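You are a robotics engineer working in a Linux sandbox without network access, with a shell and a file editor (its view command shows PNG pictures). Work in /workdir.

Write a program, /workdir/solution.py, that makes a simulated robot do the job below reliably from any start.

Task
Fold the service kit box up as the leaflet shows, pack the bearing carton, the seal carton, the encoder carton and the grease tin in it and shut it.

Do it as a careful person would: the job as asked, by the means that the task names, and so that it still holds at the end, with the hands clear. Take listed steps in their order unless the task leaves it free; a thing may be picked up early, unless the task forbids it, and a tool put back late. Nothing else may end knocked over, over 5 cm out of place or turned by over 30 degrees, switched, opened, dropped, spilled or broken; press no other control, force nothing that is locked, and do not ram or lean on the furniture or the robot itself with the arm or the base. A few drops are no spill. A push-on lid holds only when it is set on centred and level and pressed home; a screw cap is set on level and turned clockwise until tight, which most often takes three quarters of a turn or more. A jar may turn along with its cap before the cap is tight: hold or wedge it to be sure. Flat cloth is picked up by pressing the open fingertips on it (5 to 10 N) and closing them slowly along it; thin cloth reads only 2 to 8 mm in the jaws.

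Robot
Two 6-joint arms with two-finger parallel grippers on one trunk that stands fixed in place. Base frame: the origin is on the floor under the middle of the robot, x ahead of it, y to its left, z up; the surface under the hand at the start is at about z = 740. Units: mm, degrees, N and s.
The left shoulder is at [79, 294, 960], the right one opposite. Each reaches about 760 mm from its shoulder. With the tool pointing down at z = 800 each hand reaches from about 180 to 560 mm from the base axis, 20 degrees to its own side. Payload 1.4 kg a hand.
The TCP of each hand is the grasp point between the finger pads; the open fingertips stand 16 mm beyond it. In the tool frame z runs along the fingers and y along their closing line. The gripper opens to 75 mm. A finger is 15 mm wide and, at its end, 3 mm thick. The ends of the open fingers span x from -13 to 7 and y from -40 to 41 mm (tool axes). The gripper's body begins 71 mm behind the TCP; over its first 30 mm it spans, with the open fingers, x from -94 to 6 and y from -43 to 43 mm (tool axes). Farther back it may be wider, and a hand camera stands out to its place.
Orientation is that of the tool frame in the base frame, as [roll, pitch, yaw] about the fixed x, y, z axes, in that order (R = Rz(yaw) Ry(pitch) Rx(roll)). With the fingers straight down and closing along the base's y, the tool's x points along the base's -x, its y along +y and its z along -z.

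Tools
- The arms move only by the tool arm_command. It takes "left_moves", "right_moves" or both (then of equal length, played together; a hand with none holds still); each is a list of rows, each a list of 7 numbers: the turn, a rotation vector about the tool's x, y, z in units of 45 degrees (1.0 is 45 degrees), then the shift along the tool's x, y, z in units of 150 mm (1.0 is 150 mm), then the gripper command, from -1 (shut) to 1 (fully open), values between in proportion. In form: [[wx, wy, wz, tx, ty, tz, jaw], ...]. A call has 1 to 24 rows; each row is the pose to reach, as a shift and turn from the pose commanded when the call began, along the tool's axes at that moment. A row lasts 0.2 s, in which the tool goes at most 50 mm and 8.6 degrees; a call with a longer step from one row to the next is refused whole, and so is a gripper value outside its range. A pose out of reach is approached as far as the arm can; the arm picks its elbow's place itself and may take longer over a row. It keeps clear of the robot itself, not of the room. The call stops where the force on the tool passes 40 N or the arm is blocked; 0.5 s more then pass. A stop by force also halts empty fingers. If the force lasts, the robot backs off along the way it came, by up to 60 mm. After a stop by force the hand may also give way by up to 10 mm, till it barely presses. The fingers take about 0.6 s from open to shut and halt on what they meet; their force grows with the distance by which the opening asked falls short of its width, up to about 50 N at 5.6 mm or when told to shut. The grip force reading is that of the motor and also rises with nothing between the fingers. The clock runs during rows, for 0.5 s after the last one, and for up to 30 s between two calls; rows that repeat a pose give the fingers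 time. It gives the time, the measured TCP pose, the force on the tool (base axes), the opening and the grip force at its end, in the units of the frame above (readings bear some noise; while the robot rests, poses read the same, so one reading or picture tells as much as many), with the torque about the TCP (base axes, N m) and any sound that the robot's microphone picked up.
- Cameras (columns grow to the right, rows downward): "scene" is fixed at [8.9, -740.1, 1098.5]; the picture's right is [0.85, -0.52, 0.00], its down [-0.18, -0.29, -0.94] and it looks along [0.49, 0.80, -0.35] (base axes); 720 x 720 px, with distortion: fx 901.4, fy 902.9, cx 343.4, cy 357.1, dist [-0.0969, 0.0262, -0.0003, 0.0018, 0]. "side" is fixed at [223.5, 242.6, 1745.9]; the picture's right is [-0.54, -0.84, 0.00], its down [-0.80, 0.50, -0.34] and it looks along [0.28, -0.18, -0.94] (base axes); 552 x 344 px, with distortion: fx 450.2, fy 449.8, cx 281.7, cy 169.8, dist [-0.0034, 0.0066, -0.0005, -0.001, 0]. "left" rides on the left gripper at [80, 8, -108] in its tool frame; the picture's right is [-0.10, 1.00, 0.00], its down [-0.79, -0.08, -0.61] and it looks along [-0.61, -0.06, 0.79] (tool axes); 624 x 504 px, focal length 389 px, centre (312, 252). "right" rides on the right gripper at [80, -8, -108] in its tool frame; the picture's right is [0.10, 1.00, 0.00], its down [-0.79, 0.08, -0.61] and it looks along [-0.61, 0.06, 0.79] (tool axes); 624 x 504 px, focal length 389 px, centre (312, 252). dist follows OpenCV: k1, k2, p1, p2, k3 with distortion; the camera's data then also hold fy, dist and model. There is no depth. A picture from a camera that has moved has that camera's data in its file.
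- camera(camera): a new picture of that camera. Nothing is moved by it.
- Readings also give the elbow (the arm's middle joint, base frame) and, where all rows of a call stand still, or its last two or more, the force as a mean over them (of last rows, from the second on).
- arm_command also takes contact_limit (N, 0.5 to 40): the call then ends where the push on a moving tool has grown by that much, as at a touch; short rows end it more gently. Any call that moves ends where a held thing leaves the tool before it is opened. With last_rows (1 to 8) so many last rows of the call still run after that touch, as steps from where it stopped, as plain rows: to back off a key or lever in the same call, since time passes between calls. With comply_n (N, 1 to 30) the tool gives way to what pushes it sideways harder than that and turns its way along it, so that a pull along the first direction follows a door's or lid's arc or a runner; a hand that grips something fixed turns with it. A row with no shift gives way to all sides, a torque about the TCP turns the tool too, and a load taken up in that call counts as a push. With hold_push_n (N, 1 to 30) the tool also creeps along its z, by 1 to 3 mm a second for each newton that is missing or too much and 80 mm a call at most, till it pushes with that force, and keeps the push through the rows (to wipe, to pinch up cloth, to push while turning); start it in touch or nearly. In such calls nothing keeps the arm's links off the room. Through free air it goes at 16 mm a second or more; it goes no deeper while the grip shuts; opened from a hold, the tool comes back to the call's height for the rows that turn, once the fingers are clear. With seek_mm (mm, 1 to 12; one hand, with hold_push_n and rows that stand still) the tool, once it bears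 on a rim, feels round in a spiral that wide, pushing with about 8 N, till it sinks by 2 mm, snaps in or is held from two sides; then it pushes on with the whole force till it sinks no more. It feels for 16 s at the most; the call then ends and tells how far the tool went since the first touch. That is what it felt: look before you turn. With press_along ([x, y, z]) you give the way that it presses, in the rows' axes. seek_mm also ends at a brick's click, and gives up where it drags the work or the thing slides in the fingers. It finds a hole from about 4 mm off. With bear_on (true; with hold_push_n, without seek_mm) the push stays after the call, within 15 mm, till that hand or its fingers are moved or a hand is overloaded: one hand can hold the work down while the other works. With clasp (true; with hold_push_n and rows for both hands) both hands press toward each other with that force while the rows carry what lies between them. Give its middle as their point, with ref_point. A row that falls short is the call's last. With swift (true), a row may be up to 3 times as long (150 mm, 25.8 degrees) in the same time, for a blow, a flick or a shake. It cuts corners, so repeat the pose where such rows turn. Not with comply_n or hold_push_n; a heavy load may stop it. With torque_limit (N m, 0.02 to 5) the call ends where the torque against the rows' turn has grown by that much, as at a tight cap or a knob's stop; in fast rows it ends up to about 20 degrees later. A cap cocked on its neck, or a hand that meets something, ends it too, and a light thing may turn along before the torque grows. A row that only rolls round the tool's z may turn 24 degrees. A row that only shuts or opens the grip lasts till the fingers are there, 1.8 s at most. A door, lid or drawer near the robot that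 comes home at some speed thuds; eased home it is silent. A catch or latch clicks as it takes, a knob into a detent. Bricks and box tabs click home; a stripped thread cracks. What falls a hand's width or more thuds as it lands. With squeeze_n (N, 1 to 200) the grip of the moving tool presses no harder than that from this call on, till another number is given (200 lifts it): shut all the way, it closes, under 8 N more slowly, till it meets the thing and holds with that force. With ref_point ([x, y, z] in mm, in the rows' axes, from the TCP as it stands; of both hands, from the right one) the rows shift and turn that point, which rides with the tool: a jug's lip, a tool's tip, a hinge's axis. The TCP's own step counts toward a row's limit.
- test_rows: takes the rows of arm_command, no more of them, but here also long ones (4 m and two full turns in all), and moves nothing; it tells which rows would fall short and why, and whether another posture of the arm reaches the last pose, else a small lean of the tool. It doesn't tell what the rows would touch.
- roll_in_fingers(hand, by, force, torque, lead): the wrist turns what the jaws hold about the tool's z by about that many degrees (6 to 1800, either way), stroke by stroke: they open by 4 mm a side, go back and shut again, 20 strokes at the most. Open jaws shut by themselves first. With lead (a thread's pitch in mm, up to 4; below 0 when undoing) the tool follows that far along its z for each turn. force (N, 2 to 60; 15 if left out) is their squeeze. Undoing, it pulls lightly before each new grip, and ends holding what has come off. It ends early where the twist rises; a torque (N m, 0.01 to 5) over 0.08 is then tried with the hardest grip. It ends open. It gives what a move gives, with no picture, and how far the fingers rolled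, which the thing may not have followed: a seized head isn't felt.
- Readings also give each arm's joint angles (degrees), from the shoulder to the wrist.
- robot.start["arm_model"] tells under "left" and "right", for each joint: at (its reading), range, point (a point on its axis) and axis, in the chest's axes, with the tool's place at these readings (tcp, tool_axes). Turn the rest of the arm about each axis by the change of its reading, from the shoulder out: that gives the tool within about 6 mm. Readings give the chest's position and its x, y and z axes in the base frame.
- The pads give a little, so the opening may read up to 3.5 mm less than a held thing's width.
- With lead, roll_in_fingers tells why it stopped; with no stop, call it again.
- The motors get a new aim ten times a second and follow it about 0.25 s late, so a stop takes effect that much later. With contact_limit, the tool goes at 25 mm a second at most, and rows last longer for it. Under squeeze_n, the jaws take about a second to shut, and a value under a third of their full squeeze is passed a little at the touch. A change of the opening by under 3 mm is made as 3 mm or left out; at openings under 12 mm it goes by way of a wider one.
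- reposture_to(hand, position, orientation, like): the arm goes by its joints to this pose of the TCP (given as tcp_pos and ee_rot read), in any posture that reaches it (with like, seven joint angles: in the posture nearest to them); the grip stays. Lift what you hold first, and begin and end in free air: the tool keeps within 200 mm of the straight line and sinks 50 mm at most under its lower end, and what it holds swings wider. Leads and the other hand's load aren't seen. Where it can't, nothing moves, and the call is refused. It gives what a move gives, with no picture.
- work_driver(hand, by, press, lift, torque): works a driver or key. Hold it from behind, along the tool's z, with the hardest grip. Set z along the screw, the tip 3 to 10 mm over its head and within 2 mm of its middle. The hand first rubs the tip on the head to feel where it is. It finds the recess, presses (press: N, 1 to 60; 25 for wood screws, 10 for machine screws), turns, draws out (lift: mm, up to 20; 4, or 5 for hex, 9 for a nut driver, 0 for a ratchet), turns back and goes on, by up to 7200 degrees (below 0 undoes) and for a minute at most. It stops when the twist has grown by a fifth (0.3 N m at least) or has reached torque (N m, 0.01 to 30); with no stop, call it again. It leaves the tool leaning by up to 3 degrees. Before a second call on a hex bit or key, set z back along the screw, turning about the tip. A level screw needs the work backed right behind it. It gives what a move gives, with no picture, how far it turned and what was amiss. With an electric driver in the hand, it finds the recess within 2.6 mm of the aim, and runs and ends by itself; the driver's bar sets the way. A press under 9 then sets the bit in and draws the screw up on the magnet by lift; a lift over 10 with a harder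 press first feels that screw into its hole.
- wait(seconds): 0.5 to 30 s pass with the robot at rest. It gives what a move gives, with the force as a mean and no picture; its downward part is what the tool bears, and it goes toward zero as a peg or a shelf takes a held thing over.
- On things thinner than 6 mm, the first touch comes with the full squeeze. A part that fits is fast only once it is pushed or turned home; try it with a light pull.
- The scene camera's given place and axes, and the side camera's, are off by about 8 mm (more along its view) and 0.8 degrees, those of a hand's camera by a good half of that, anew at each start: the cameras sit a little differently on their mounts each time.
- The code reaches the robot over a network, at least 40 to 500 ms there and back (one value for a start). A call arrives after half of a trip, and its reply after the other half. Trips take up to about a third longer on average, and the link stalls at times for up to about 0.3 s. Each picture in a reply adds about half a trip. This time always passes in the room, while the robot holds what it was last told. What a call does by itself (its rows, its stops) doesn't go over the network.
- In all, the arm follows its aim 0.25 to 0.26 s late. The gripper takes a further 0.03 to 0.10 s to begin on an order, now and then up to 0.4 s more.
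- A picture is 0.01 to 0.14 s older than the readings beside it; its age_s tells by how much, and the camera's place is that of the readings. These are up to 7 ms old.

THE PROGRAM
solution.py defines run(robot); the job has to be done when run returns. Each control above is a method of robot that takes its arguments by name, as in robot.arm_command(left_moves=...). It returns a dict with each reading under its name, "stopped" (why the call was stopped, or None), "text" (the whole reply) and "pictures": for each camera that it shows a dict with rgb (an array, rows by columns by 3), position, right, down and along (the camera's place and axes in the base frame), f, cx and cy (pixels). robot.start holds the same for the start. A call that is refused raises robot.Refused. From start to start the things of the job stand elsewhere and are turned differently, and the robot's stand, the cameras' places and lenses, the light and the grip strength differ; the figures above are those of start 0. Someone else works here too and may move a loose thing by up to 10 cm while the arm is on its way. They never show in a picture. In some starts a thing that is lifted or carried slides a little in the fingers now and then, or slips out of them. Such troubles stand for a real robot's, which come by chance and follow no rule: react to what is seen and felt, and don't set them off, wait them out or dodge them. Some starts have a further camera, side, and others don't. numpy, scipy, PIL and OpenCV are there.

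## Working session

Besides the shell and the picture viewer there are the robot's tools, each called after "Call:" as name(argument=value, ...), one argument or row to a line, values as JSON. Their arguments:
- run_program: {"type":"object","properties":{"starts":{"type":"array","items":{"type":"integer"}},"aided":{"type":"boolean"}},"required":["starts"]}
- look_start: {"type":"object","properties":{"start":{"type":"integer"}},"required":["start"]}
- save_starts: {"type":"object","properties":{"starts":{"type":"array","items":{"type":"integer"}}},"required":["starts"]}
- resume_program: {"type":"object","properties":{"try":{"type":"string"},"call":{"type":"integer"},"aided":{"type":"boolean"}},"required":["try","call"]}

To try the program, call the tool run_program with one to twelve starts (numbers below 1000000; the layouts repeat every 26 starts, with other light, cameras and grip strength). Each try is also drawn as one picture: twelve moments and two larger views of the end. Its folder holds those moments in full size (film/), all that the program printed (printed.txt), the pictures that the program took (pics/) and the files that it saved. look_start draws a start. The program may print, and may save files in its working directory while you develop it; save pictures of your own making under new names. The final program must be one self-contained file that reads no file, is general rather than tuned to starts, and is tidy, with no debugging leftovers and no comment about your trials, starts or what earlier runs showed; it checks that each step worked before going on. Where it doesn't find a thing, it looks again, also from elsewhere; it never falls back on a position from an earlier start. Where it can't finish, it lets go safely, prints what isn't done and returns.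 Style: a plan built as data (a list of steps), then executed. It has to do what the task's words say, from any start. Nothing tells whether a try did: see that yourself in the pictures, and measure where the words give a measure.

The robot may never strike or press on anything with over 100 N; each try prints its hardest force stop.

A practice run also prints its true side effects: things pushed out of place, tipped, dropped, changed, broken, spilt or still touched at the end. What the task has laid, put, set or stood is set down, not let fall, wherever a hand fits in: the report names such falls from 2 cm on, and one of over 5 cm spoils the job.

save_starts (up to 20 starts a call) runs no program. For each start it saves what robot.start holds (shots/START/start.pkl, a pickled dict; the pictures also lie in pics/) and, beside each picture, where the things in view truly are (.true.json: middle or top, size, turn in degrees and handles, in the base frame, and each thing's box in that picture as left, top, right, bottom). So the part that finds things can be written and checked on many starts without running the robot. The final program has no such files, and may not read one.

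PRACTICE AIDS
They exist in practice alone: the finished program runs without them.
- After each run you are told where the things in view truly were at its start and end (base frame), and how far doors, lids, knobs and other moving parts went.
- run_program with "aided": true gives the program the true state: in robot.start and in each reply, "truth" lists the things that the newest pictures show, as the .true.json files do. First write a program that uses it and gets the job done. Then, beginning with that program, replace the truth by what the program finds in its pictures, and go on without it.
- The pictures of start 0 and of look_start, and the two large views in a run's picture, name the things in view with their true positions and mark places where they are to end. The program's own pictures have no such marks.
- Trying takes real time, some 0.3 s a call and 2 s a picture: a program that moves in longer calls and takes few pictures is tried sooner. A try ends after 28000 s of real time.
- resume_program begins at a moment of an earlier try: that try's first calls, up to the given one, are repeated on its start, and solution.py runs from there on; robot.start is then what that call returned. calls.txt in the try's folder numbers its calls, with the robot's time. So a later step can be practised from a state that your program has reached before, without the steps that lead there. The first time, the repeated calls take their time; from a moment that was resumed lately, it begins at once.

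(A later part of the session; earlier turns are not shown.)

```bash
cd /workdir/dev; cat p7_job.py p7b_fold.py
```

```text
# ----------------------------------------------------------------- the job

LEVEL = vec(1, 1, 0)
LOST = 0.25  # the misfit above which the box is searched for
# Where the left hand looks round from: its place, its camera's side, its lean and its roll. The right hand mirrors it.
SURVEY = (((390, 150, 990), 180, 20, 0), ((330, 280, 990), 235, 15, 0), ((330, 240, 900), 120, 5, -15), ((400, 130, 880), 190, 12, -25))


class Job:
    """The robot, what it believes about the room, and the moves that all steps share."""

    def __init__(self, robot):
        self.body = Body(robot)
        self.arms = self.body.arms
        self.belief = Belief(self.body)
        self.fixed = [name for name in robot.start["pictures"] if name not in HANDS]
        self.things, self.held, self.edge = {}, {}, 0.0

    @property
    def box(self):
        return self.belief.box

    def look(self, *cameras, folds=None, moved=2.0):
        """See where the box is, which may have moved a little, and how far the creases named in `folds` are folded.
        If the pictures speak against the result, the fixed cameras are asked too, and then the box is searched for."""
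        belief, folds = self.belief, folds or {}
        views = [belief.view(name) for name in dict.fromkeys(cameras + ("scene",) * bool(folds))]
        before = belief.x.copy(), belief.cov.copy()
        if belief.follow(views, folds, moved) < LOST:
            return views
        views += [belief.view(name) for name in self.fixed if name not in [view.name for view in views]]
        for searching in ([], [view for view in views if view.name in self.fixed], views):
            belief.x, belief.cov = before[0].copy(), before[1].copy()
            if searching:
                belief.search(searching, [self.box], 140, 40)
            if belief.follow(views, folds, 5) < LOST:
                return views
        belief.x, belief.cov = before
        belief.refresh(views)
        raise Trouble("the box does not look as it should")

    def look_round(self):
        """Pictures from the survey's places, one after another."""
        for (place, facing, lean, roll), (hand, s) in product(SURVEY, zip(HANDS, (1, -1))):
            goal = Goal(vec(*place) * (1, s, 1), tool_axes(s * facing, lean, s * roll), OPEN, np.zeros(3))
            if rank(self.body, [Way(hand, [goal])], self.blocks(), self.edge) and self.go(hand, self.arms[hand].joints_for(goal), OPEN):
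                view = self.belief.view(hand)
                self.belief.fit(view, (40, 24, 16, 10, 6, 4, 3))
                self.belief.refresh([view])
                yield view

    def survey(self):
        """Find the blank, learn from it how far the arms and cameras are off, and find what else is on the table."""
        belief = self.belief
        views = [belief.view(name, picture) for name, picture in self.body.robot.start["pictures"].items()]
        belief.search(views, [Box(vec(430, 0), yaw) for yaw in (0, 180)], 260, 88)
        views += self.look_round()
        belief.refresh(views)
        self.edge = table_edge(views)
        self.things["leaflet"] = find_leaflet(views, self.edge)
        for name in SIZES:
            self.spot(name, views)
        return views

    def spot(self, name, views, near=WORK_MIDDLE, span=640):
        """Note where pictures show a thing. False if they don't."""
        thing = find_thing(views, name, near, span, TABLE)
        if thing and self.box.holds(thing.centre):
            thing = find_thing(views, name, thing.centre, 12, TABLE + CARD)
        if thing:
            self.things[name] = thing
        return bool(thing)

    def find(self, name):
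        """Find a thing anew: from where the cameras are, and else from the survey's places."""
        if not self.spot(name, [self.belief.view(camera) for camera in (*self.fixed, *HANDS)]):
            if not any(self.spot(name, [view]) for view in self.look_round()):
                raise Trouble("it is not found")

    def blocks(self, without=(), box=None):
        things = [block for name, block in self.things.items() if name not in without]
        return panel_blocks(box or self.box, without) + things

    def plan(self, ways, box, without=()):
        ways = rank(self.body, ways, self.blocks(without, box), self.edge)
        if not ways:
            raise Trouble("it is out of reach")
        return ways

    def go(self, hand, end, jaw):
        """The jaws close before the way, or open after it."""
        arm, held = self.arms[hand], self.held.get(hand)
        blocks, narrow = [replace(b, half=b.half + 22 * bool(held)) for b in self.blocks([held])], min(jaw, arm.jaw)
        way = route(self.body, hand, end, arm.width if held else narrow, blocks)
        if way is None:
            return False
        stops = [(inverse(hand, *arm.commanded), narrow)] * int(narrow < arm.jaw) + [(q, narrow) for q in way]
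        if not self.body.play({hand: stops + [(end, jaw)] * int(narrow < jaw)}, carrying=bool(held)):
            raise Trouble(f"the {hand} arm was stopped on its way")
        arm.settle()
        return True

    def rest(self, hand):
        arm = self.arms[hand]
        if np.abs(inverse(hand, *arm.commanded) - REST[hand]).max() > 1:
            if not self.go(hand, REST[hand], arm.jaw if self.held.get(hand) else OPEN):
                raise Trouble(f"the {hand} arm has no clear way back")

    def travel(self, hand, goal):
        """Through free air to a goal."""
        end = self.arms[hand].joints_for(goal)
        if not self.go(hand, end, goal.jaw):
            self.rest(hand)
            if not self.go(hand, end, goal.jaw):
                raise Trouble(f"the {hand} arm has no clear way there")
        self.arms[hand].goal = goal

    def make_room(self, way):
        """Take the other arm back if it stands near where this one is to work."""
        idle = self.arms[other(way.hand)]
        if ball_gaps(way.balls, balls(idle.name, idle.q, idle.jaw)).min() < 70:
            self.rest(idle.name)

    def approach(self, way):
        """Go to where a way begins, and see whether the box still lies as it did."""
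        before = self.box
        self.travel(way.hand, way.goals[0])
        self.look(way.hand)
        if before.distance(self.box) > 25:
            raise Trouble("the box is not where it was")

    def move(self, hand, *goals, **options):
        self.follow({hand: goals}, **options)

    def follow(self, paths, **options):
        if not self.body.follow(paths, **options):
            raise Trouble(self.body.reply["stopped"] or "a pose was out of reach")

    def miss(self, hand, goal):
        return goal.point - self.arms[hand].at(goal.offset)

    def aim(self, hand, goal, within=1.2):
        """Go to a goal and take out what the joints' friction leaves. Returns that correction."""
        arm, told = self.arms[hand], goal
        self.move(hand, goal, step=20)
        for _ in range(2):
            miss = self.miss(hand, goal)
            if np.linalg.norm(miss) < within:
                break
            told = told.shifted(0.8 * miss, axes=turned_by(0.6 * turn_of(goal.axes @ arm.pose()[1].T)) @ told.axes)
            self.move(hand, told)
        return told.point - goal.point

    def track(self, goals, shifts, gain=0.6, **options):
        """Go to one goal a hand. `shifts` gathers what the hands named in it fall short by."""
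        self.follow({h: [g.shifted(shifts.get(h, 0))] for h, g in goals.items()}, **options)
        for h in shifts.keys() & goals.keys():
            shift = shifts[h] + gain * self.miss(h, goals[h])
            shifts[h] = shift * 25 / max(np.linalg.norm(shift), 25)

    def let_go(self):
        """Set down what is held, ease off, open and take both hands back."""
        for hand, arm in self.arms.items():
            arm.commanded = (arm.read_tcp, arm.read_axes)
            arm.settle()
            if self.held.pop(hand, None) and arm.width > 20:
                self.body.move(hand, arm.goal.shifted((TABLE - arm.at()[2]) * EZ), step=10, contact_limit=12)
            eased = replace(arm.goal, jaw=min(arm.width + 24, OPEN))
            self.body.move(hand, eased, eased, eased.shifted(np.clip(TABLE + 150 - arm.at()[2], 0, 90) * EZ))
        for hand in HANDS + HANDS:
            self.go(hand, REST[hand], OPEN)


@dataclass
class Step:
    """A line of the plan. It offers ways for a working hand and for a helping one, does its work by the
    best of them, and is done when its panel stays folded by `least` degrees. It aims at `angle`."""
    name: str
    angle: float = 0.0
    least: float = 0.0
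    comfort = 4.5  # the cost of its ways above which a better place for the box is sought

    def __str__(self):
        return f"{type(self).__name__.lower()} {self.name}"

    def done(self, job):
        return job.box.angles[self.name] > self.least

    def outcome(self, box):
        return box.folded({self.name: max(self.angle, box.angles[self.name])})

    def touched(self):
        return family(self.name)

    def prepare(self, job):
        pass

    def helpers(self, job, box):
        return []

    def mismatch(self, worker, helper):
        return 0.0

    def choose(self, job, box):
        workers, helpers = job.plan(self.workers(job, box), box, self.touched()), self.helpers(job, box)
        if not helpers:
            return workers[:1]
        return best_pair(workers[:30], self.rank_helpers(job, helpers, box), self.mismatch)

    def rank_helpers(self, job, ways, box):
        return job.plan(ways, box)


class Crease:
    """A place on a crease, and the hand's stance over it: jaws across the crease."""

    def __init__(self, box, name, along, camera=1, lean=0.0):
        panel = PANELS[name]
        r, t = box.frames()[panel.parent]
        self.name, self.stance, self.camera, self.lean = name, (along, camera, lean), camera, lean
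        self.point = r @ (panel.pivot + along * np.abs(panel.axis)) + t
        self.axis, self.up = r @ panel.axis, r[:, 2]
        self.out = np.cross(self.up, self.axis)
        self.upright = np.column_stack([camera * self.axis, -camera * self.out, -self.up]) @ rot(EY, -lean)

    def on(self, box):
        return Crease(box, self.name, *self.stance)

    def ray(self, angle):
        return self.out * cosd(angle) + self.up * sind(angle)

    def axes(self, roll):
        """The hand's body rolls toward the inside of the fold."""
        return rot(self.axis, roll) @ self.upright

    def inner_tip(self, width):
        return tip_point(self.lean, self.camera * width / 2)

    def outer_tip(self, width):
        return tip_point(self.lean, -self.camera * width / 2)


def stances(box, name, places, leans=(-25, -10, 0, 15, 30, 42)):
    for along, camera, lean in product(places, (1, -1), leans):
        crease = Crease(box, name, along, camera, lean)
        for hand in HANDS:
            yield hand, crease, 0.4 * abs(lean - 10) / 30


def crease_moment(name, angle):
    """N mm that it takes to fold a crease this far."""
    length = np.ptp(PANELS[name].outline @ PANELS[name].axis)
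    stiffness = 0.025 if name == "top" else 0.04 if PANELS[name].axis[0] else 0.092
    return length * min(stiffness * min(angle, 0.38 * angle + 10.5), 2.0)


SPRING_BACK = 0.65  # the share of a fold beyond its elastic part that stays


def overfold(rest):
    """How far a crease has to go for it to spring back to `rest`."""
    return rest / SPRING_BACK + 17


# ----------------------------------------------------------- holding the box

def tip_point(lean, across=0.0):
    """The corner of the fingertips that touches first."""
    return vec(np.interp(lean, (-5, 5), (-5, 6)), across, TIP)


def pin_ways(box, spots, push=np.zeros(3)):
    """Ways to press the open fingertips on card that lies flat. A spot is u, v and the force."""
    ways = []
    for facing, lean in product(range(0, 360, 24), (-20, 0, 18, 32, 43)):
        axes = tool_axes(box.yaw + facing, lean)
        for (u, v, weight), hand in product(spots, HANDS):
            down = Goal(box.at(u, v), axes, OPEN, tip_point(lean), -weight * EZ)
            ways.append(Way(hand, [down.slack().shifted(75 * EZ), bracing(down, push), down], abs(lean - 10) / 100, (u, v)))
    return ways


def pin(job, way):
    job.approach(way)
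    down = replace(way.goals[-1], point=job.box.at(*way.detail))
    job.move(way.hand, down.slack().shifted(8 * EZ), down.slack(), down, step=20)
    miss = job.miss(way.hand, down)
    if abs(miss[2]) > 12:
        raise Trouble("the holding hand did not land on the card")
    return down.shifted(-miss * LEVEL)


def unpin(job, hand, down):
    job.move(hand, down.slack(), down.slack().shifted(75 * EZ), step=40)


def bracing(down, force):
    """The holding hand's goal while the other one pushes on the box with `force`."""
    return replace(down, force=down.force - 0.7 * force * LEVEL)


def braced(job, hand, path, shift, down, **options):
    """One hand works while the other one holds against it. Returns how far the first falls short."""
    job.follow({hand: [g.shifted(shift) for g in path], other(hand): [bracing(down, g.force) for g in path]}, **options)
    return job.miss(hand, path[-1])


UPRIGHT = 12.0


def wall_grip(crease, box, jaw, beyond=0.0):
    """Fingers on both faces of a standing wall. They hold it up to `beyond` degrees nearer to upright."""
    crease, angle = crease.on(box), min(box.angles[crease.name] + beyond, 90)
    return Goal(crease.point + 24 * crease.ray(angle), crease.axes(angle - 90), jaw)


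def drawn_back(goal, by):
    return goal.shifted(-by * goal.axes[:, 2], jaw=36)


def hold_ways(box, places):
    ways = []
    for name in places:
        for hand, crease, cost in stances(box, name, places[name]):
            grip = wall_grip(crease, box, 36, UPRIGHT)
            ways.append(Way(hand, [grip.shifted(60 * EZ), grip], cost, crease))
    return ways


def hold(job, way):
    """Take the box by a wall. Returns the hand's goal."""
    job.approach(way)
    grip = wall_grip(way.detail, job.box, 36, UPRIGHT)
    grip = grip.shifted(job.aim(way.hand, grip.shifted(40 * EZ)))
    job.move(way.hand, grip, step=20)
    job.move(way.hand, replace(grip, jaw=0), hold=3, squeeze_n=35)
    return replace(grip, jaw=0)


def release(job, hand, grip):
    free = grip.slack(jaw=36)
    job.move(hand, grip.slack(), free, free, free.shifted(60 * EZ))


# ------------------------------------------------- the sides, wings and flap

STARTED = 30.0


def flap_of(name):
    """How far a panel's edge is from its crease, and the places along the crease where it can be worked."""
    return {"side": (WALL, (-55, -28, 0, 28, 55)), "wing": (43.8, (205, 228, 250)),
            "flap": (44.4, (-30, 0, 30)), "top": (57.6, (-14, 0, 14))}[name[:4]]


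def over_foot(crease, foot, height, roll=0.0):
    return Goal(foot + height * crease.up, crease.axes(roll), OPEN, crease.inner_tip(OPEN))


class Pinch(Step):
    """The inner finger stands on the parent panel. The outer one is squeezed to the panel's edge and takes it up
    as the hand rolls. The jaws close a little faster than they need to: the inner finger creeps, and its friction sets the squeeze."""
    comfort = 2.2

    @staticmethod
    def path(crease, inside, begin, weight=25.0):
        length, path = flap_of(crease.name)[0], []
        below = min(length * sind(begin), 18)
        for angle in np.arange(begin, 90, 6):
            foot = crease.point - (inside - (angle - begin) / 9) * crease.out + CARD / 2 * crease.up
            span = crease.point + length * crease.ray(angle) - CARD / 2 * crease.ray(angle + 90) - foot
            width = math.sqrt(span @ span - below ** 2)
            roll = math.degrees(math.atan2(span @ crease.up, span @ crease.out) - math.atan2(below, width))
            lift = crease_moment(crease.name, angle - 0.7 * begin) / length * crease.ray(angle + 90)
            if roll < 40:
                path.append(Goal(foot, crease.axes(roll), width - 3.5, crease.inner_tip(width), -weight * crease.up, np.cross(span, lift) / 1000))
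        return [replace(path[0], moment=np.cross(12 * crease.out, path[0].force) / 1000)] + path[1:]

    def workers(self, job, box):
        (length, places), ways = flap_of(self.name), []
        for hand, crease, cost in stances(box, self.name, places):
            path = self.path(crease, OPEN - length - 7, 10)
            ways.append(Way(hand, [over_foot(crease, path[0].point, h, -2.3) for h in (70, 0)] + path[:2] + path[-1:], cost, crease))
        return ways

    def act(self, job, way):
        hand, arm, length = way.hand, job.arms[way.hand], flap_of(self.name)[0]
        job.approach(way)
        for _ in range(5):
            if self.done(job):
                break
            begin, crease = max(job.box.angles[self.name], 0), way.detail.on(job.box)
            foot = self.path(crease, OPEN - length * cosd(begin) - 7, begin)[0].point
            shift = job.aim(hand, over_foot(crease, foot, 8 + length * sind(begin), -2.3)) * LEVEL
            stand = over_foot(crease, foot + shift, 0, -2.3)
            both = replace(stand, force=-13 * crease.up, moment=np.cross(30 * crease.out, -13 * crease.up) / 1000)
            job.move(hand, stand, both, step=12)
            job.move(hand, replace(both, jaw=0, offset=crease.inner_tip(OPEN - 6)), hold=2, squeeze_n=5)
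            job.note("touch", hand, crease)
            if arm.width > length * cosd(begin) + 3:
                path = self.path(crease, arm.width - length * cosd(begin), begin)
                shift = (arm.at(crease.inner_tip(arm.width)) - path[0].point) * LEVEL
                path = [g.shifted(shift) for g in path]
                job.move(hand, replace(path[0], jaw=0))
                for part in (path[:1], path[1:3], path[3:5], path[5:]):
                    job.body.move(hand, *part, turn=8, step=45, squeeze_n=40)
                    job.note("roll %.1f" % part[-1].jaw, hand, crease)
            foot = arm.at(crease.inner_tip(arm.width))
            job.move(hand, replace(over_foot(crease, foot, 0, 15), force=-5 * crease.up), *(over_foot(crease, foot, h) for h in (8, 70)))
            job.look(hand, folds={self.name: (begin - 5, 80)})


@dataclass
class Fold(Step):
    """The inner finger stands on the parent panel. The jaws close on a panel that has been started, first on its
    edge and then on its outer face, so that their opening sets its angle. It goes no farther than `limit`."""
    limit: float = 172.0
    comfort = 1.4

    @staticmethod
    def path(crease, inside, begin, end):
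        length, foot, path = flap_of(crease.name)[0], crease.point - inside * crease.out + CARD / 2 * crease.up, []
        for angle in np.linspace(begin, end, 9):
            roll = np.interp(angle, (begin, max(begin + 35, 110), 150, 172), (0, 38, 38, 30))
            line, face = crease.ray(roll), crease.ray(angle - 90)
            width = ((crease.point - foot) @ face + CARD / 2) / (line @ face) + 1.5 * sind(roll)
            if angle - roll < 90:
                width = (crease.point + length * crease.ray(angle) + CARD / 2 * face - foot) @ line
            width, (weight, pull) = min(width, OPEN), (20, 3) if angle < 115 else (16, 5)
            path.append(Goal(foot, crease.axes(roll), width - 1.5, crease.inner_tip(width), -weight * crease.up - pull * crease.out))
        return path

    def reach_in(self, angle):
        """How far inside the crease the inner finger can stand while the outer one clears the panel's edge."""
        return min(OPEN - 8 - flap_of(self.name)[0] * cosd(angle), 48)

    def workers(self, job, box):
        ways = []
        for hand, crease, cost in stances(box, self.name, flap_of(self.name)[1]):
            first, last = (self.path(crease, self.reach_in(begin), begin, min(self.limit, 150)) for begin in (35, 75))
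            ways.append(Way(hand, [over_foot(crease, first[0].point, 70), first[0], first[5], first[-1], last[0], last[-1]], cost, crease))
        return ways

    def act(self, job, way):
        hand, arm, end = way.hand, job.arms[way.hand], min(overfold(self.angle), self.limit)
        job.approach(way)
        for _ in range(4):
            begin, crease = job.box.angles[self.name], way.detail.on(job.box)
            if begin > self.angle - 4:
                break
            inside = self.reach_in(begin)
            until = end if inside > 42 else min(end, 135)
            foot = self.path(crease, inside, begin, until)[0].point
            shift = job.aim(hand, over_foot(crease, foot, flap_of(self.name)[0] * sind(begin) + 8)) * LEVEL
            stand = over_foot(crease, foot + shift, 0)
            job.move(hand, stand, replace(stand, force=-10 * crease.up), step=15, hold=1)
            landed = arm.at(stand.offset)
            path = self.path(crease, (crease.point - landed) @ crease.out, begin, until)
            path = [g.shifted(crease.axis * ((landed - g.point) @ crease.axis)) for g in path]
            job.note("stand", hand, crease)
            back = []
            for part in (path[:1], path[1:3], path[3:5], path[5:7], path[7:]):
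                if not job.body.move(hand, *part, step=20, turn=4, squeeze_n=30):
                    break
                job.note("at w%.1f" % part[-1].jaw, hand, crease)
                back = [replace(part[0], force=0.75 * part[0].force)] + back[:2]
            foot = path[0].point
            job.move(hand, *back, replace(over_foot(crease, foot, 0), force=-4 * crease.up),
                     *(over_foot(crease, foot + 6 * crease.out, height) for height in (10, 75)))
            job.look(hand, folds={self.name: (begin - 5, 110)})
            if until == self.limit and self.done(job):
                break
            if until == end:
                end = min(end + 0.8 * (self.angle - job.box.angles[self.name]) / SPRING_BACK, self.limit)


# ----------------------------------------------------------------- the ears

class Twist(Step):
    """Pinch an ear and twist it in, while the other hand holds the box down."""

    def goal(self, box, grip, angle, jaw):
        """The fingers come down along the crease and lie on both faces of the ear."""
        camera, lean = grip
        crease = Crease(box, self.name, 119 * np.sign(PANELS[self.name].outline[0, 0]))
        down, ray = -np.sign(crease.axis[2]) * crease.axis, crease.ray(angle)
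        axes = np.column_stack([camera * ray, camera * np.cross(down, ray), down]) @ rot(EY, -lean)
        return Goal(crease.point + 40 * ray, axes, jaw)

    def tilted(self, box, tilt):
        side = PANELS[self.name].parent
        return box.folded({side: box.angles[side] + tilt})

    def workers(self, job, box):
        ways = []
        for ahead, tilt, camera, lean in product((0, 25), (0, 8, 16), (1, -1), (-30, -15, 0, 15, 30)):
            begin = box.angles[self.name] + ahead
            turns = (begin, 45 + ahead), (max(begin, 45), 3), (90, 26), (115, 3), (overfold(self.angle), 3)
            goals = [self.goal(self.tilted(box, tilt), (camera, lean), *turn) for turn in turns]
            goals = [goals[0].shifted(65 * EZ), *goals, goals[2].shifted(65 * EZ)]
            ways += [Way(hand, goals, ahead / 60 + tilt / 30 + abs(lean) / 60, ((camera, lean), tilt, ahead)) for hand in HANDS]
        return ways

    def helpers(self, job, box):
        return pin_ways(box, [(u, -np.sign(PANELS[self.name].pivot[1]) * v, 14) for u in (-45, 0, 45) for v in (30, 110, 160)])

    def mismatch(self, worker, helper):
        return np.linalg.norm(helper.goals[-1].point - worker.goals[3].point) / 300

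    def act(self, job, worker, helper):
        hand, (grip, tilt, ahead), end = worker.hand, worker.detail, overfold(self.angle)
        down, side = pin(job, helper), PANELS[self.name].parent
        job.approach(worker)
        for _ in range(3):
            box = job.box
            if box.angles[self.name] > self.angle - 5:
                break
            ahead *= box.angles[self.name] < 45
            begin = box.angles[self.name] + ahead
            at = lambda angle, jaw: self.goal(self.tilted(box, tilt), grip, angle, jaw)
            loose = lambda angle, jaw: replace(at(angle, jaw), point=self.goal(box, grip, angle, jaw).point)
            astride = loose(begin, 45 + ahead)
            shift = job.aim(hand, astride.shifted(34 * EZ))
            job.move(hand, astride.shifted(shift), step=15)
            job.move(hand, astride.shifted(shift, jaw=0), hold=3, squeeze_n=30)
            job.note("  pinched", job.arms[hand].width)
            job.move(hand, *[at(angle, 0) for angle in np.linspace(begin, end, int(end - begin) // 8 + 1)], turn=8.4, hold=12)
            job.note("  twisted", job.arms[hand].width, job.arms[hand].load.round(), job.spy.angles())
            eased = self.angle + 18
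            job.move(hand, *[at(angle, 0) for angle in np.linspace(end, eased, 7)], turn=8.4)
            job.move(hand, at(eased, 26), at(eased, 26), loose(self.angle, 26), loose(self.angle, 26).shifted(65 * EZ))
            job.look(hand, folds={self.name: (-10, 115), side: (box.angles[side] - 6, 95)})
            end += min(0.8 * (self.angle - job.box.angles[self.name]) / SPRING_BACK, 8)
        unpin(job, helper.hand, down)
```

Call:
run_program(
  starts=[17,1,6,16],
  aided=true,
)

```text
start 17: the program ran to its end; ended at 1096 s after 594 calls; force stops 0; side effects: none; picture: runs/093_start17/film.png
truly, at the start (base frame, mm): service kit box middle [391.0, -77.0, 741.0], turned 0.0 degrees; bearing carton middle [302.0, -438.0, 748.0], turned 109.0 degrees; service kit box inside top [391.0, -75.0, 743.0], turned 0.0 degrees; seal carton middle [438.0, -441.0, 748.0], turned -105.0 degrees; encoder carton middle [551.0, 367.0, 749.0], turned 67.0 degrees; grease tin middle [265.0, 311.0, 749.0], turned 45.0 degrees; service kit box left back ear middle [273.0, 31.0, 741.0], turned to 0.0 degrees (shut 90.0, open 0.0); service kit box left lid wing middle [284.0, 138.0, 741.0], turned to 0.0 degrees (shut 90.0, open 0.0); service kit box back wall middle [391.0, 31.0, 741.0], turned to -0.0 degrees (shut 90.0, open 0.0); service kit box left side middle [272.0, -76.0, 741.0], turned to 0.0 degrees (shut 90.0, open 0.0); service kit box lid middle [391.0, 134.0, 741.0], turned to 0.0 degrees (shut 90.0, open 0.0); service kit box left front ear middle [272.0, -184.0, 741.0], turned to -0.0 degrees (shut 90.0, open 0.0); service kit box front wall middle [390.0, -185.0, 741.0], turned to -0.0 degrees (shut 90.0, open 0.0); service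 kit box wall top middle [390.0, -215.0, 741.0], turned to -0.0 degrees (shut 90.0, open 0.0); service kit box inner wall middle [390.0, -244.0, 741.0], turned to -0.0 degrees (shut 90.0, open 0.0); service kit box lid flap middle [391.0, 233.0, 741.0], turned to 0.0 degrees (shut 90.0, open 0.0)
truly, at the end (base frame, mm): service kit box middle [363.0, -9.0, 741.0], turned -6.0 degrees; bearing carton middle [302.0, -438.0, 748.0], turned 109.0 degrees; service kit box inside top [363.0, -8.0, 743.0], turned -6.0 degrees; seal carton middle [438.0, -441.0, 748.0], turned -105.0 degrees; encoder carton middle [551.0, 367.0, 749.0], turned 67.0 degrees; grease tin middle [265.0, 311.0, 749.0], turned 45.0 degrees; service kit box lid flap middle [396.0, 298.0, 741.0], turned to 0.0 degrees (shut 90.0, open 0.0); service kit box left lid wing middle [279.0, 215.0, 742.0], turned to 0.2 degrees (shut 90.0, open 0.0); service kit box lid middle [386.0, 201.0, 742.0], turned to -0.1 degrees (shut 90.0, open 0.0); service kit box wall top middle [356.0, -77.0, 795.0], turned to 51.1 degrees (shut 90.0, open 0.0); service kit box right lid wing middle [493.0, 193.0, 742.0], turned to 0.1 degrees (shut 90.0, open 0.0); service kit box right front ear middle [462.0, -118.0, 771.0], turned to 49.2 degrees (shut 90.0, open 0.0); service kit box inner wall middle [359.0, -51.0, 809.0], turned to -0.6 degrees (shut 90.0, open 0.0); service kit box front wall middle [355.0, -85.0, 768.0], turned to 101.8 degrees (shut 90.0, open 0.0); service kit box left back ear middle [265.0, 77.0, 778.0], turned to 95.5 degrees (shut 90.0, open 0.0); service kit box left front ear middle [244.0, -95.0, 771.0], turned to 49.3 degrees (shut 90.0, open 0.0)
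truly, parts that move: service kit box left back ear turns from 90 (shut) to 0 (open) degrees: 0 at the start, -3.2 to 163.3 on the way, 95.5 at the end; service kit box left lid wing turns from 90 (shut) to 0 (open) degrees: 0 at the start, 0 to 0.3 on the way, 0.2 at the end; service kit box back wall turns from 90 (shut) to 0 (open) degrees: -0 at the start, -4.5 to 1.3 on the way, 0.1 at the end; service kit box left side turns from 90 (shut) to 0 (open) degrees: 0 at the start, 0 to 136.3 on the way, 19.1 at the end; service kit box lid turns from 90 (shut) to 0 (open) degrees: 0 at the start, -0.3 to 3.4 on the way, -0.1 at the end; service kit box left front ear turns from 90 (shut) to 0 (open) degrees: -0 at the start, -3.2 to 160.1 on the way, 49.3 at the end; service kit box front wall turns from 90 (shut) to 0 (open) degrees: -0 at the start, -2.5 to 142.5 on the way, 101.8 at the end; service kit box wall top turns from 90 (shut) to 0 (open) degrees: -0 at the start, -0 to 88.3 on the way, 51.1 at the end
roll inner: the box does not look as it should
roll inner: the box does not look as it should
roll inner: the box does not look as it should

start 1: the program ran to its end; ended at 1020 s after 568 calls; force stops 3, the hardest at 40 N; side effects: none; picture: runs/093_start1/film.png
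truly, at the start (base frame, mm): service kit box middle [367.0, -51.0, 741.0], turned 17.0 degrees; bearing carton middle [413.0, -451.0, 748.0], turned -45.0 degrees; service kit box inside top [367.0, -49.0, 743.0], turned 17.0 degrees; seal carton middle [423.0, -371.0, 748.0], turned 164.0 degrees; encoder carton middle [377.0, 376.0, 749.0], turned -57.0 degrees; grease tin middle [490.0, 183.0, 749.0], turned 72.0 degrees; service kit box left front ear middle [286.0, -188.0, 741.0], turned to -0.0 degrees (shut 90.0, open 0.0); service kit box left side middle [254.0, -85.0, 741.0], turned to 0.0 degrees (shut 90.0, open 0.0); service kit box front wall middle [399.0, -154.0, 741.0], turned to -0.0 degrees (shut 90.0, open 0.0); service kit box wall top middle [408.0, -183.0, 741.0], turned to -0.0 degrees (shut 90.0, open 0.0); service kit box inner wall middle [416.0, -211.0, 741.0], turned to -0.0 degrees (shut 90.0, open 0.0); service kit box lid flap middle [277.0, 245.0, 741.0], turned to 0.0 degrees (shut 90.0, open 0.0); service kit box left back ear middle [223.0, 18.0, 741.0], turned to 0.0 degrees (shut 90.0, open 0.0); service kit box back wall middle [336.0, 53.0, 741.0], turned to -0.0 degrees (shut 90.0, open 0.0); service kit box right front ear middle [512.0, -119.0, 741.0], turned to -0.0 degrees (shut 90.0, open 0.0); service kit box right side middle [480.0, -16.0, 741.0], turned to 0.0 degrees (shut 90.0, open 0.0)
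truly, at the end (base frame, mm): service kit box middle [371.0, 2.0, 741.0], turned -13.0 degrees; bearing carton middle [413.0, -451.0, 748.0], turned -45.0 degrees; service kit box inside top [371.0, 4.0, 743.0], turned -13.0 degrees; seal carton middle [423.0, -371.0, 748.0], turned 164.0 degrees; encoder carton middle [374.0, 380.0, 749.0], turned -61.0 degrees; grease tin middle [572.0, 263.0, 749.0], turned 138.0 degrees; service kit box left lid wing middle [313.0, 235.0, 742.0], turned to 0.1 degrees (shut 90.0, open 0.0); service kit box lid flap middle [439.0, 304.0, 742.0], turned to 0.0 degrees (shut 90.0, open 0.0); service kit box lid middle [417.0, 208.0, 741.0], turned to -0.0 degrees (shut 90.0, open 0.0); service kit box wall top middle [346.0, -109.0, 787.0], turned to 25.3 degrees (shut 90.0, open 0.0); service kit box inner wall middle [350.0, -88.0, 805.0], turned to 69.2 degrees (shut 90.0, open 0.0); service kit box left back ear middle [321.0, 91.0, 774.0], turned to 94.8 degrees (shut 90.0, open 0.0); service kit box front wall middle [349.0, -93.0, 763.0], turned to 53.1 degrees (shut 90.0, open 0.0); service kit box right front ear middle [420.0, -91.0, 774.0], turned to 87.6 degrees (shut 90.0, open 0.0); service kit box back wall middle [395.0, 108.0, 741.0], turned to 0.0 degrees (shut 90.0, open 0.0); service kit box right lid wing middle [523.0, 188.0, 742.0], turned to 0.4 degrees (shut 90.0, open 0.0)
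truly, parts that move: service kit box left front ear turns from 90 (shut) to 0 (open) degrees: -0 at the start, -6.7 to 156.8 on the way, 87.3 at the end; service kit box left side turns from 90 (shut) to 0 (open) degrees: 0 at the start, 0 to 140.2 on the way, 77.9 at the end; service kit box front wall turns from 90 (shut) to 0 (open) degrees: -0 at the start, -5.4 to 92.5 on the way, 53.1 at the end; service kit box wall top turns from 90 (shut) to 0 (open) degrees: -0 at the start, -0.2 to 76.6 on the way, 25.3 at the end; service kit box inner wall turns from 90 (shut) to 0 (open) degrees: -0 at the start, -0.3 to 122.4 on the way, 69.2 at the end; service kit box lid flap turns from 90 (shut) to 0 (open) degrees: 0 at the start, 0 to 0 on the way, 0 at the end; service kit box left back ear turns from 90 (shut) to 0 (open) degrees: 0 at the start, -6.8 to 162.5 on the way, 94.8 at the end; service kit box back wall turns from 90 (shut) to 0 (open) degrees: -0 at the start, -1.8 to 1.3 on the way, 0 at the end
pinch top: stopped in row 4 (right hand): the force on the tool passed its limit at 40 N (the readings are from after the stop); the commanded pose is now the measured one
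roll inner: stopped in row 1 (right hand): the force on the tool passed its limit at 40 N (the readings are from after the stop); the commanded pose is now the measured one

start 6: the program ran to its end; ended at 1138 s after 656 calls; force stops 6, the hardest at 48 N; side effects: none; picture: runs/093_start6/film.png
truly, at the start (base frame, mm): service kit box middle [410.0, -35.0, 741.0], turned -154.0 degrees; bearing carton middle [491.0, -432.0, 748.0], turned -66.0 degrees; service kit box inside top [411.0, -36.0, 743.0], turned -154.0 degrees; seal carton middle [299.0, -423.0, 748.0], turned 83.0 degrees; encoder carton middle [438.0, 250.0, 749.0], turned -35.0 degrees; grease tin middle [317.0, 313.0, 749.0], turned -168.0 degrees; service kit box inner wall middle [338.0, 117.0, 741.0], turned to -0.0 degrees (shut 90.0, open 0.0); service kit box wall top middle [351.0, 90.0, 741.0], turned to -0.0 degrees (shut 90.0, open 0.0); service kit box front wall middle [364.0, 63.0, 741.0], turned to -0.0 degrees (shut 90.0, open 0.0); service kit box right front ear middle [258.0, 11.0, 741.0], turned to -0.0 degrees (shut 90.0, open 0.0); service kit box left front ear middle [470.0, 113.0, 741.0], turned to -0.0 degrees (shut 90.0, open 0.0); service kit box right back ear middle [351.0, -183.0, 741.0], turned to 0.0 degrees (shut 90.0, open 0.0); service kit box right side middle [304.0, -86.0, 741.0], turned to 0.0 degrees (shut 90.0, open 0.0); service kit box right lid wing middle [406.0, -275.0, 741.0], turned to 0.0 degrees (shut 90.0, open 0.0); service kit box left side middle [517.0, 17.0, 741.0], turned to 0.0 degrees (shut 90.0, open 0.0); service kit box back wall middle [457.0, -132.0, 741.0], turned to -0.0 degrees (shut 90.0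, open 0.0)
truly, at the end (base frame, mm): service kit box middle [364.0, -34.0, 741.0], turned 179.0 degrees; bearing carton middle [491.0, -432.0, 748.0], turned -66.0 degrees; service kit box inside top [364.0, -35.0, 743.0], turned 179.0 degrees; seal carton middle [299.0, -423.0, 748.0], turned 83.0 degrees; encoder carton middle [438.0, 250.0, 749.0], turned -35.0 degrees; grease tin middle [317.0, 313.0, 749.0], turned -168.0 degrees; service kit box wall top middle [366.0, 45.0, 795.0], turned to 82.1 degrees (shut 90.0, open 0.0); service kit box right front ear middle [303.0, 46.0, 769.0], turned to 89.6 degrees (shut 90.0, open 0.0); service kit box inner wall middle [366.0, 41.0, 769.0], turned to 97.0 degrees (shut 90.0, open 0.0); service kit box right back ear middle [299.0, -108.0, 769.0], turned to 94.7 degrees (shut 90.0, open 0.0); service kit box front wall middle [366.0, 48.0, 768.0], turned to 89.5 degrees (shut 90.0, open 0.0); service kit box right side middle [272.0, -31.0, 768.0], turned to 88.9 degrees (shut 90.0, open 0.0); service kit box back wall middle [361.0, -142.0, 742.0], turned to 0.1 degrees (shut 90.0, open 0.0); service kit box left back ear middle [425.0, -114.0, 769.0], turned to 88.8 degrees (shut 90.0, open 0.0); service kit box left front ear middle [428.0, 43.0, 769.0], turned to 89.6 degrees (shut 90.0, open 0.0); service kit box left side middle [456.0, -36.0, 768.0], turned to 88.9 degrees (shut 90.0, open 0.0)
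truly, parts that move: service kit box inner wall turns from 90 (shut) to 0 (open) degrees: -0 at the start, -0.4 to 109.2 on the way, 97 at the end; service kit box wall top turns from 90 (shut) to 0 (open) degrees: -0 at the start, -0 to 89.3 on the way, 82.1 at the end; service kit box front wall turns from 90 (shut) to 0 (open) degrees: -0 at the start, -3.7 to 94.8 on the way, 89.5 at the end; service kit box right front ear turns from 90 (shut) to 0 (open) degrees: -0 at the start, -4.9 to 156.9 on the way, 89.6 at the end; service kit box left front ear turns from 90 (shut) to 0 (open) degrees: -0 at the start, -7.9 to 156.2 on the way, 89.6 at the end; service kit box right back ear turns from 90 (shut) to 0 (open) degrees: 0 at the start, -5 to 162.5 on the way, 94.7 at the end; service kit box right side turns from 90 (shut) to 0 (open) degrees: 0 at the start, 0 to 139 on the way, 88.9 at the end; service kit box right lid wing turns from 90 (shut) to 0 (open) degrees: 0 at the start, 0 to 0.2 on the way, 0.2 at the end
pinch top: stopped in row 5 (left hand): the force on the tool passed its limit at 40 N (the readings are from after the stop); the commanded pose is now the measured one

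start 16: the program ran to its end; ended at 1208 s after 571 calls; force stops 2, the hardest at 58 N; side effects: none; picture: runs/093_start16/film.png
truly, at the start (base frame, mm): service kit box middle [457.0, -97.0, 741.0], turned 16.0 degrees; bearing carton middle [314.0, -314.0, 748.0], turned -46.0 degrees; service kit box inside top [456.0, -96.0, 743.0], turned 16.0 degrees; seal carton middle [444.0, -500.0, 748.0], turned 89.0 degrees; encoder carton middle [329.0, 366.0, 749.0], turned -92.0 degrees; grease tin middle [468.0, 282.0, 749.0], turned -173.0 degrees; service kit box left side middle [343.0, -130.0, 741.0], turned to 0.0 degrees (shut 90.0, open 0.0); service kit box left front ear middle [373.0, -233.0, 741.0], turned to -0.0 degrees (shut 90.0, open 0.0); service kit box front wall middle [486.0, -201.0, 741.0], turned to -0.0 degrees (shut 90.0, open 0.0); service kit box wall top middle [494.0, -230.0, 741.0], turned to -0.0 degrees (shut 90.0, open 0.0); service kit box left back ear middle [314.0, -26.0, 741.0], turned to 0.0 degrees (shut 90.0, open 0.0); service kit box inner wall middle [502.0, -259.0, 741.0], turned to -0.0 degrees (shut 90.0, open 0.0); service kit box left lid wing middle [295.0, 80.0, 741.0], turned to 0.0 degrees (shut 90.0, open 0.0); service kit box back wall middle [427.0, 7.0, 741.0], turned to -0.0 degrees (shut 90.0, open 0.0); service kit box lid middle [399.0, 106.0, 741.0], turned to 0.0 degrees (shut 90.0, open 0.0); service kit box lid flap middle [372.0, 201.0, 741.0], turned to 0.0 degrees (shut 90.0, open 0.0)
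truly, at the end (base frame, mm): service kit box middle [419.0, -88.0, 741.0], turned -1.0 degrees; bearing carton middle [314.0, -314.0, 748.0], turned -46.0 degrees; service kit box inside top [419.0, -86.0, 743.0], turned -1.0 degrees; seal carton middle [444.0, -500.0, 748.0], turned 89.0 degrees; encoder carton middle [329.0, 366.0, 749.0], turned -92.0 degrees; grease tin middle [466.0, 292.0, 749.0], turned -174.0 degrees; service kit box wall top middle [418.0, -167.0, 795.0], turned to 81.3 degrees (shut 90.0, open 0.0); service kit box left front ear middle [356.0, -166.0, 769.0], turned to 89.6 degrees (shut 90.0, open 0.0); service kit box left back ear middle [357.0, -12.0, 769.0], turned to 94.6 degrees (shut 90.0, open 0.0); service kit box inner wall middle [419.0, -163.0, 769.0], turned to 97.8 degrees (shut 90.0, open 0.0); service kit box front wall middle [418.0, -170.0, 768.0], turned to 89.5 degrees (shut 90.0, open 0.0); service kit box left side middle [327.0, -87.0, 768.0], turned to 88.8 degrees (shut 90.0, open 0.0); service kit box right back ear middle [483.0, -13.0, 769.0], turned to 94.6 degrees (shut 90.0, open 0.0); service kit box back wall middle [420.0, 20.0, 742.0], turned to 0.0 degrees (shut 90.0, open 0.0); service kit box right front ear middle [481.0, -167.0, 769.0], turned to 89.6 degrees (shut 90.0, open 0.0); service kit box right side middle [511.0, -89.0, 768.0], turned to 88.8 degrees (shut 90.0, open 0.0)
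truly, parts that move: service kit box left side turns from 90 (shut) to 0 (open) degrees: 0 at the start, 0 to 139.7 on the way, 88.8 at the end; service kit box left front ear turns from 90 (shut) to 0 (open) degrees: -0 at the start, -6.1 to 156.5 on the way, 89.6 at the end; service kit box front wall turns from 90 (shut) to 0 (open) degrees: -0 at the start, -0.2 to 96.3 on the way, 89.5 at the end; service kit box wall top turns from 90 (shut) to 0 (open) degrees: -0 at the start, -0.1 to 95.8 on the way, 81.3 at the end; service kit box left back ear turns from 90 (shut) to 0 (open) degrees: 0 at the start, -6.1 to 163.5 on the way, 94.6 at the end; service kit box inner wall turns from 90 (shut) to 0 (open) degrees: -0 at the start, -0.1 to 109.4 on the way, 97.8 at the end; service kit box left lid wing turns from 90 (shut) to 0 (open) degrees: 0 at the start, 0 to 0.4 on the way, 0.3 at the end; service kit box back wall turns from 90 (shut) to 0 (open) degrees: -0 at the start, -3.5 to 1.3 on the way, 0 at the end
roll inner: stopped in row 5 (right hand): the force on the tool passed its limit at 58 N (the readings are from after the stop); the commanded pose is now the measured one
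roll inner: the box is not where it was
```

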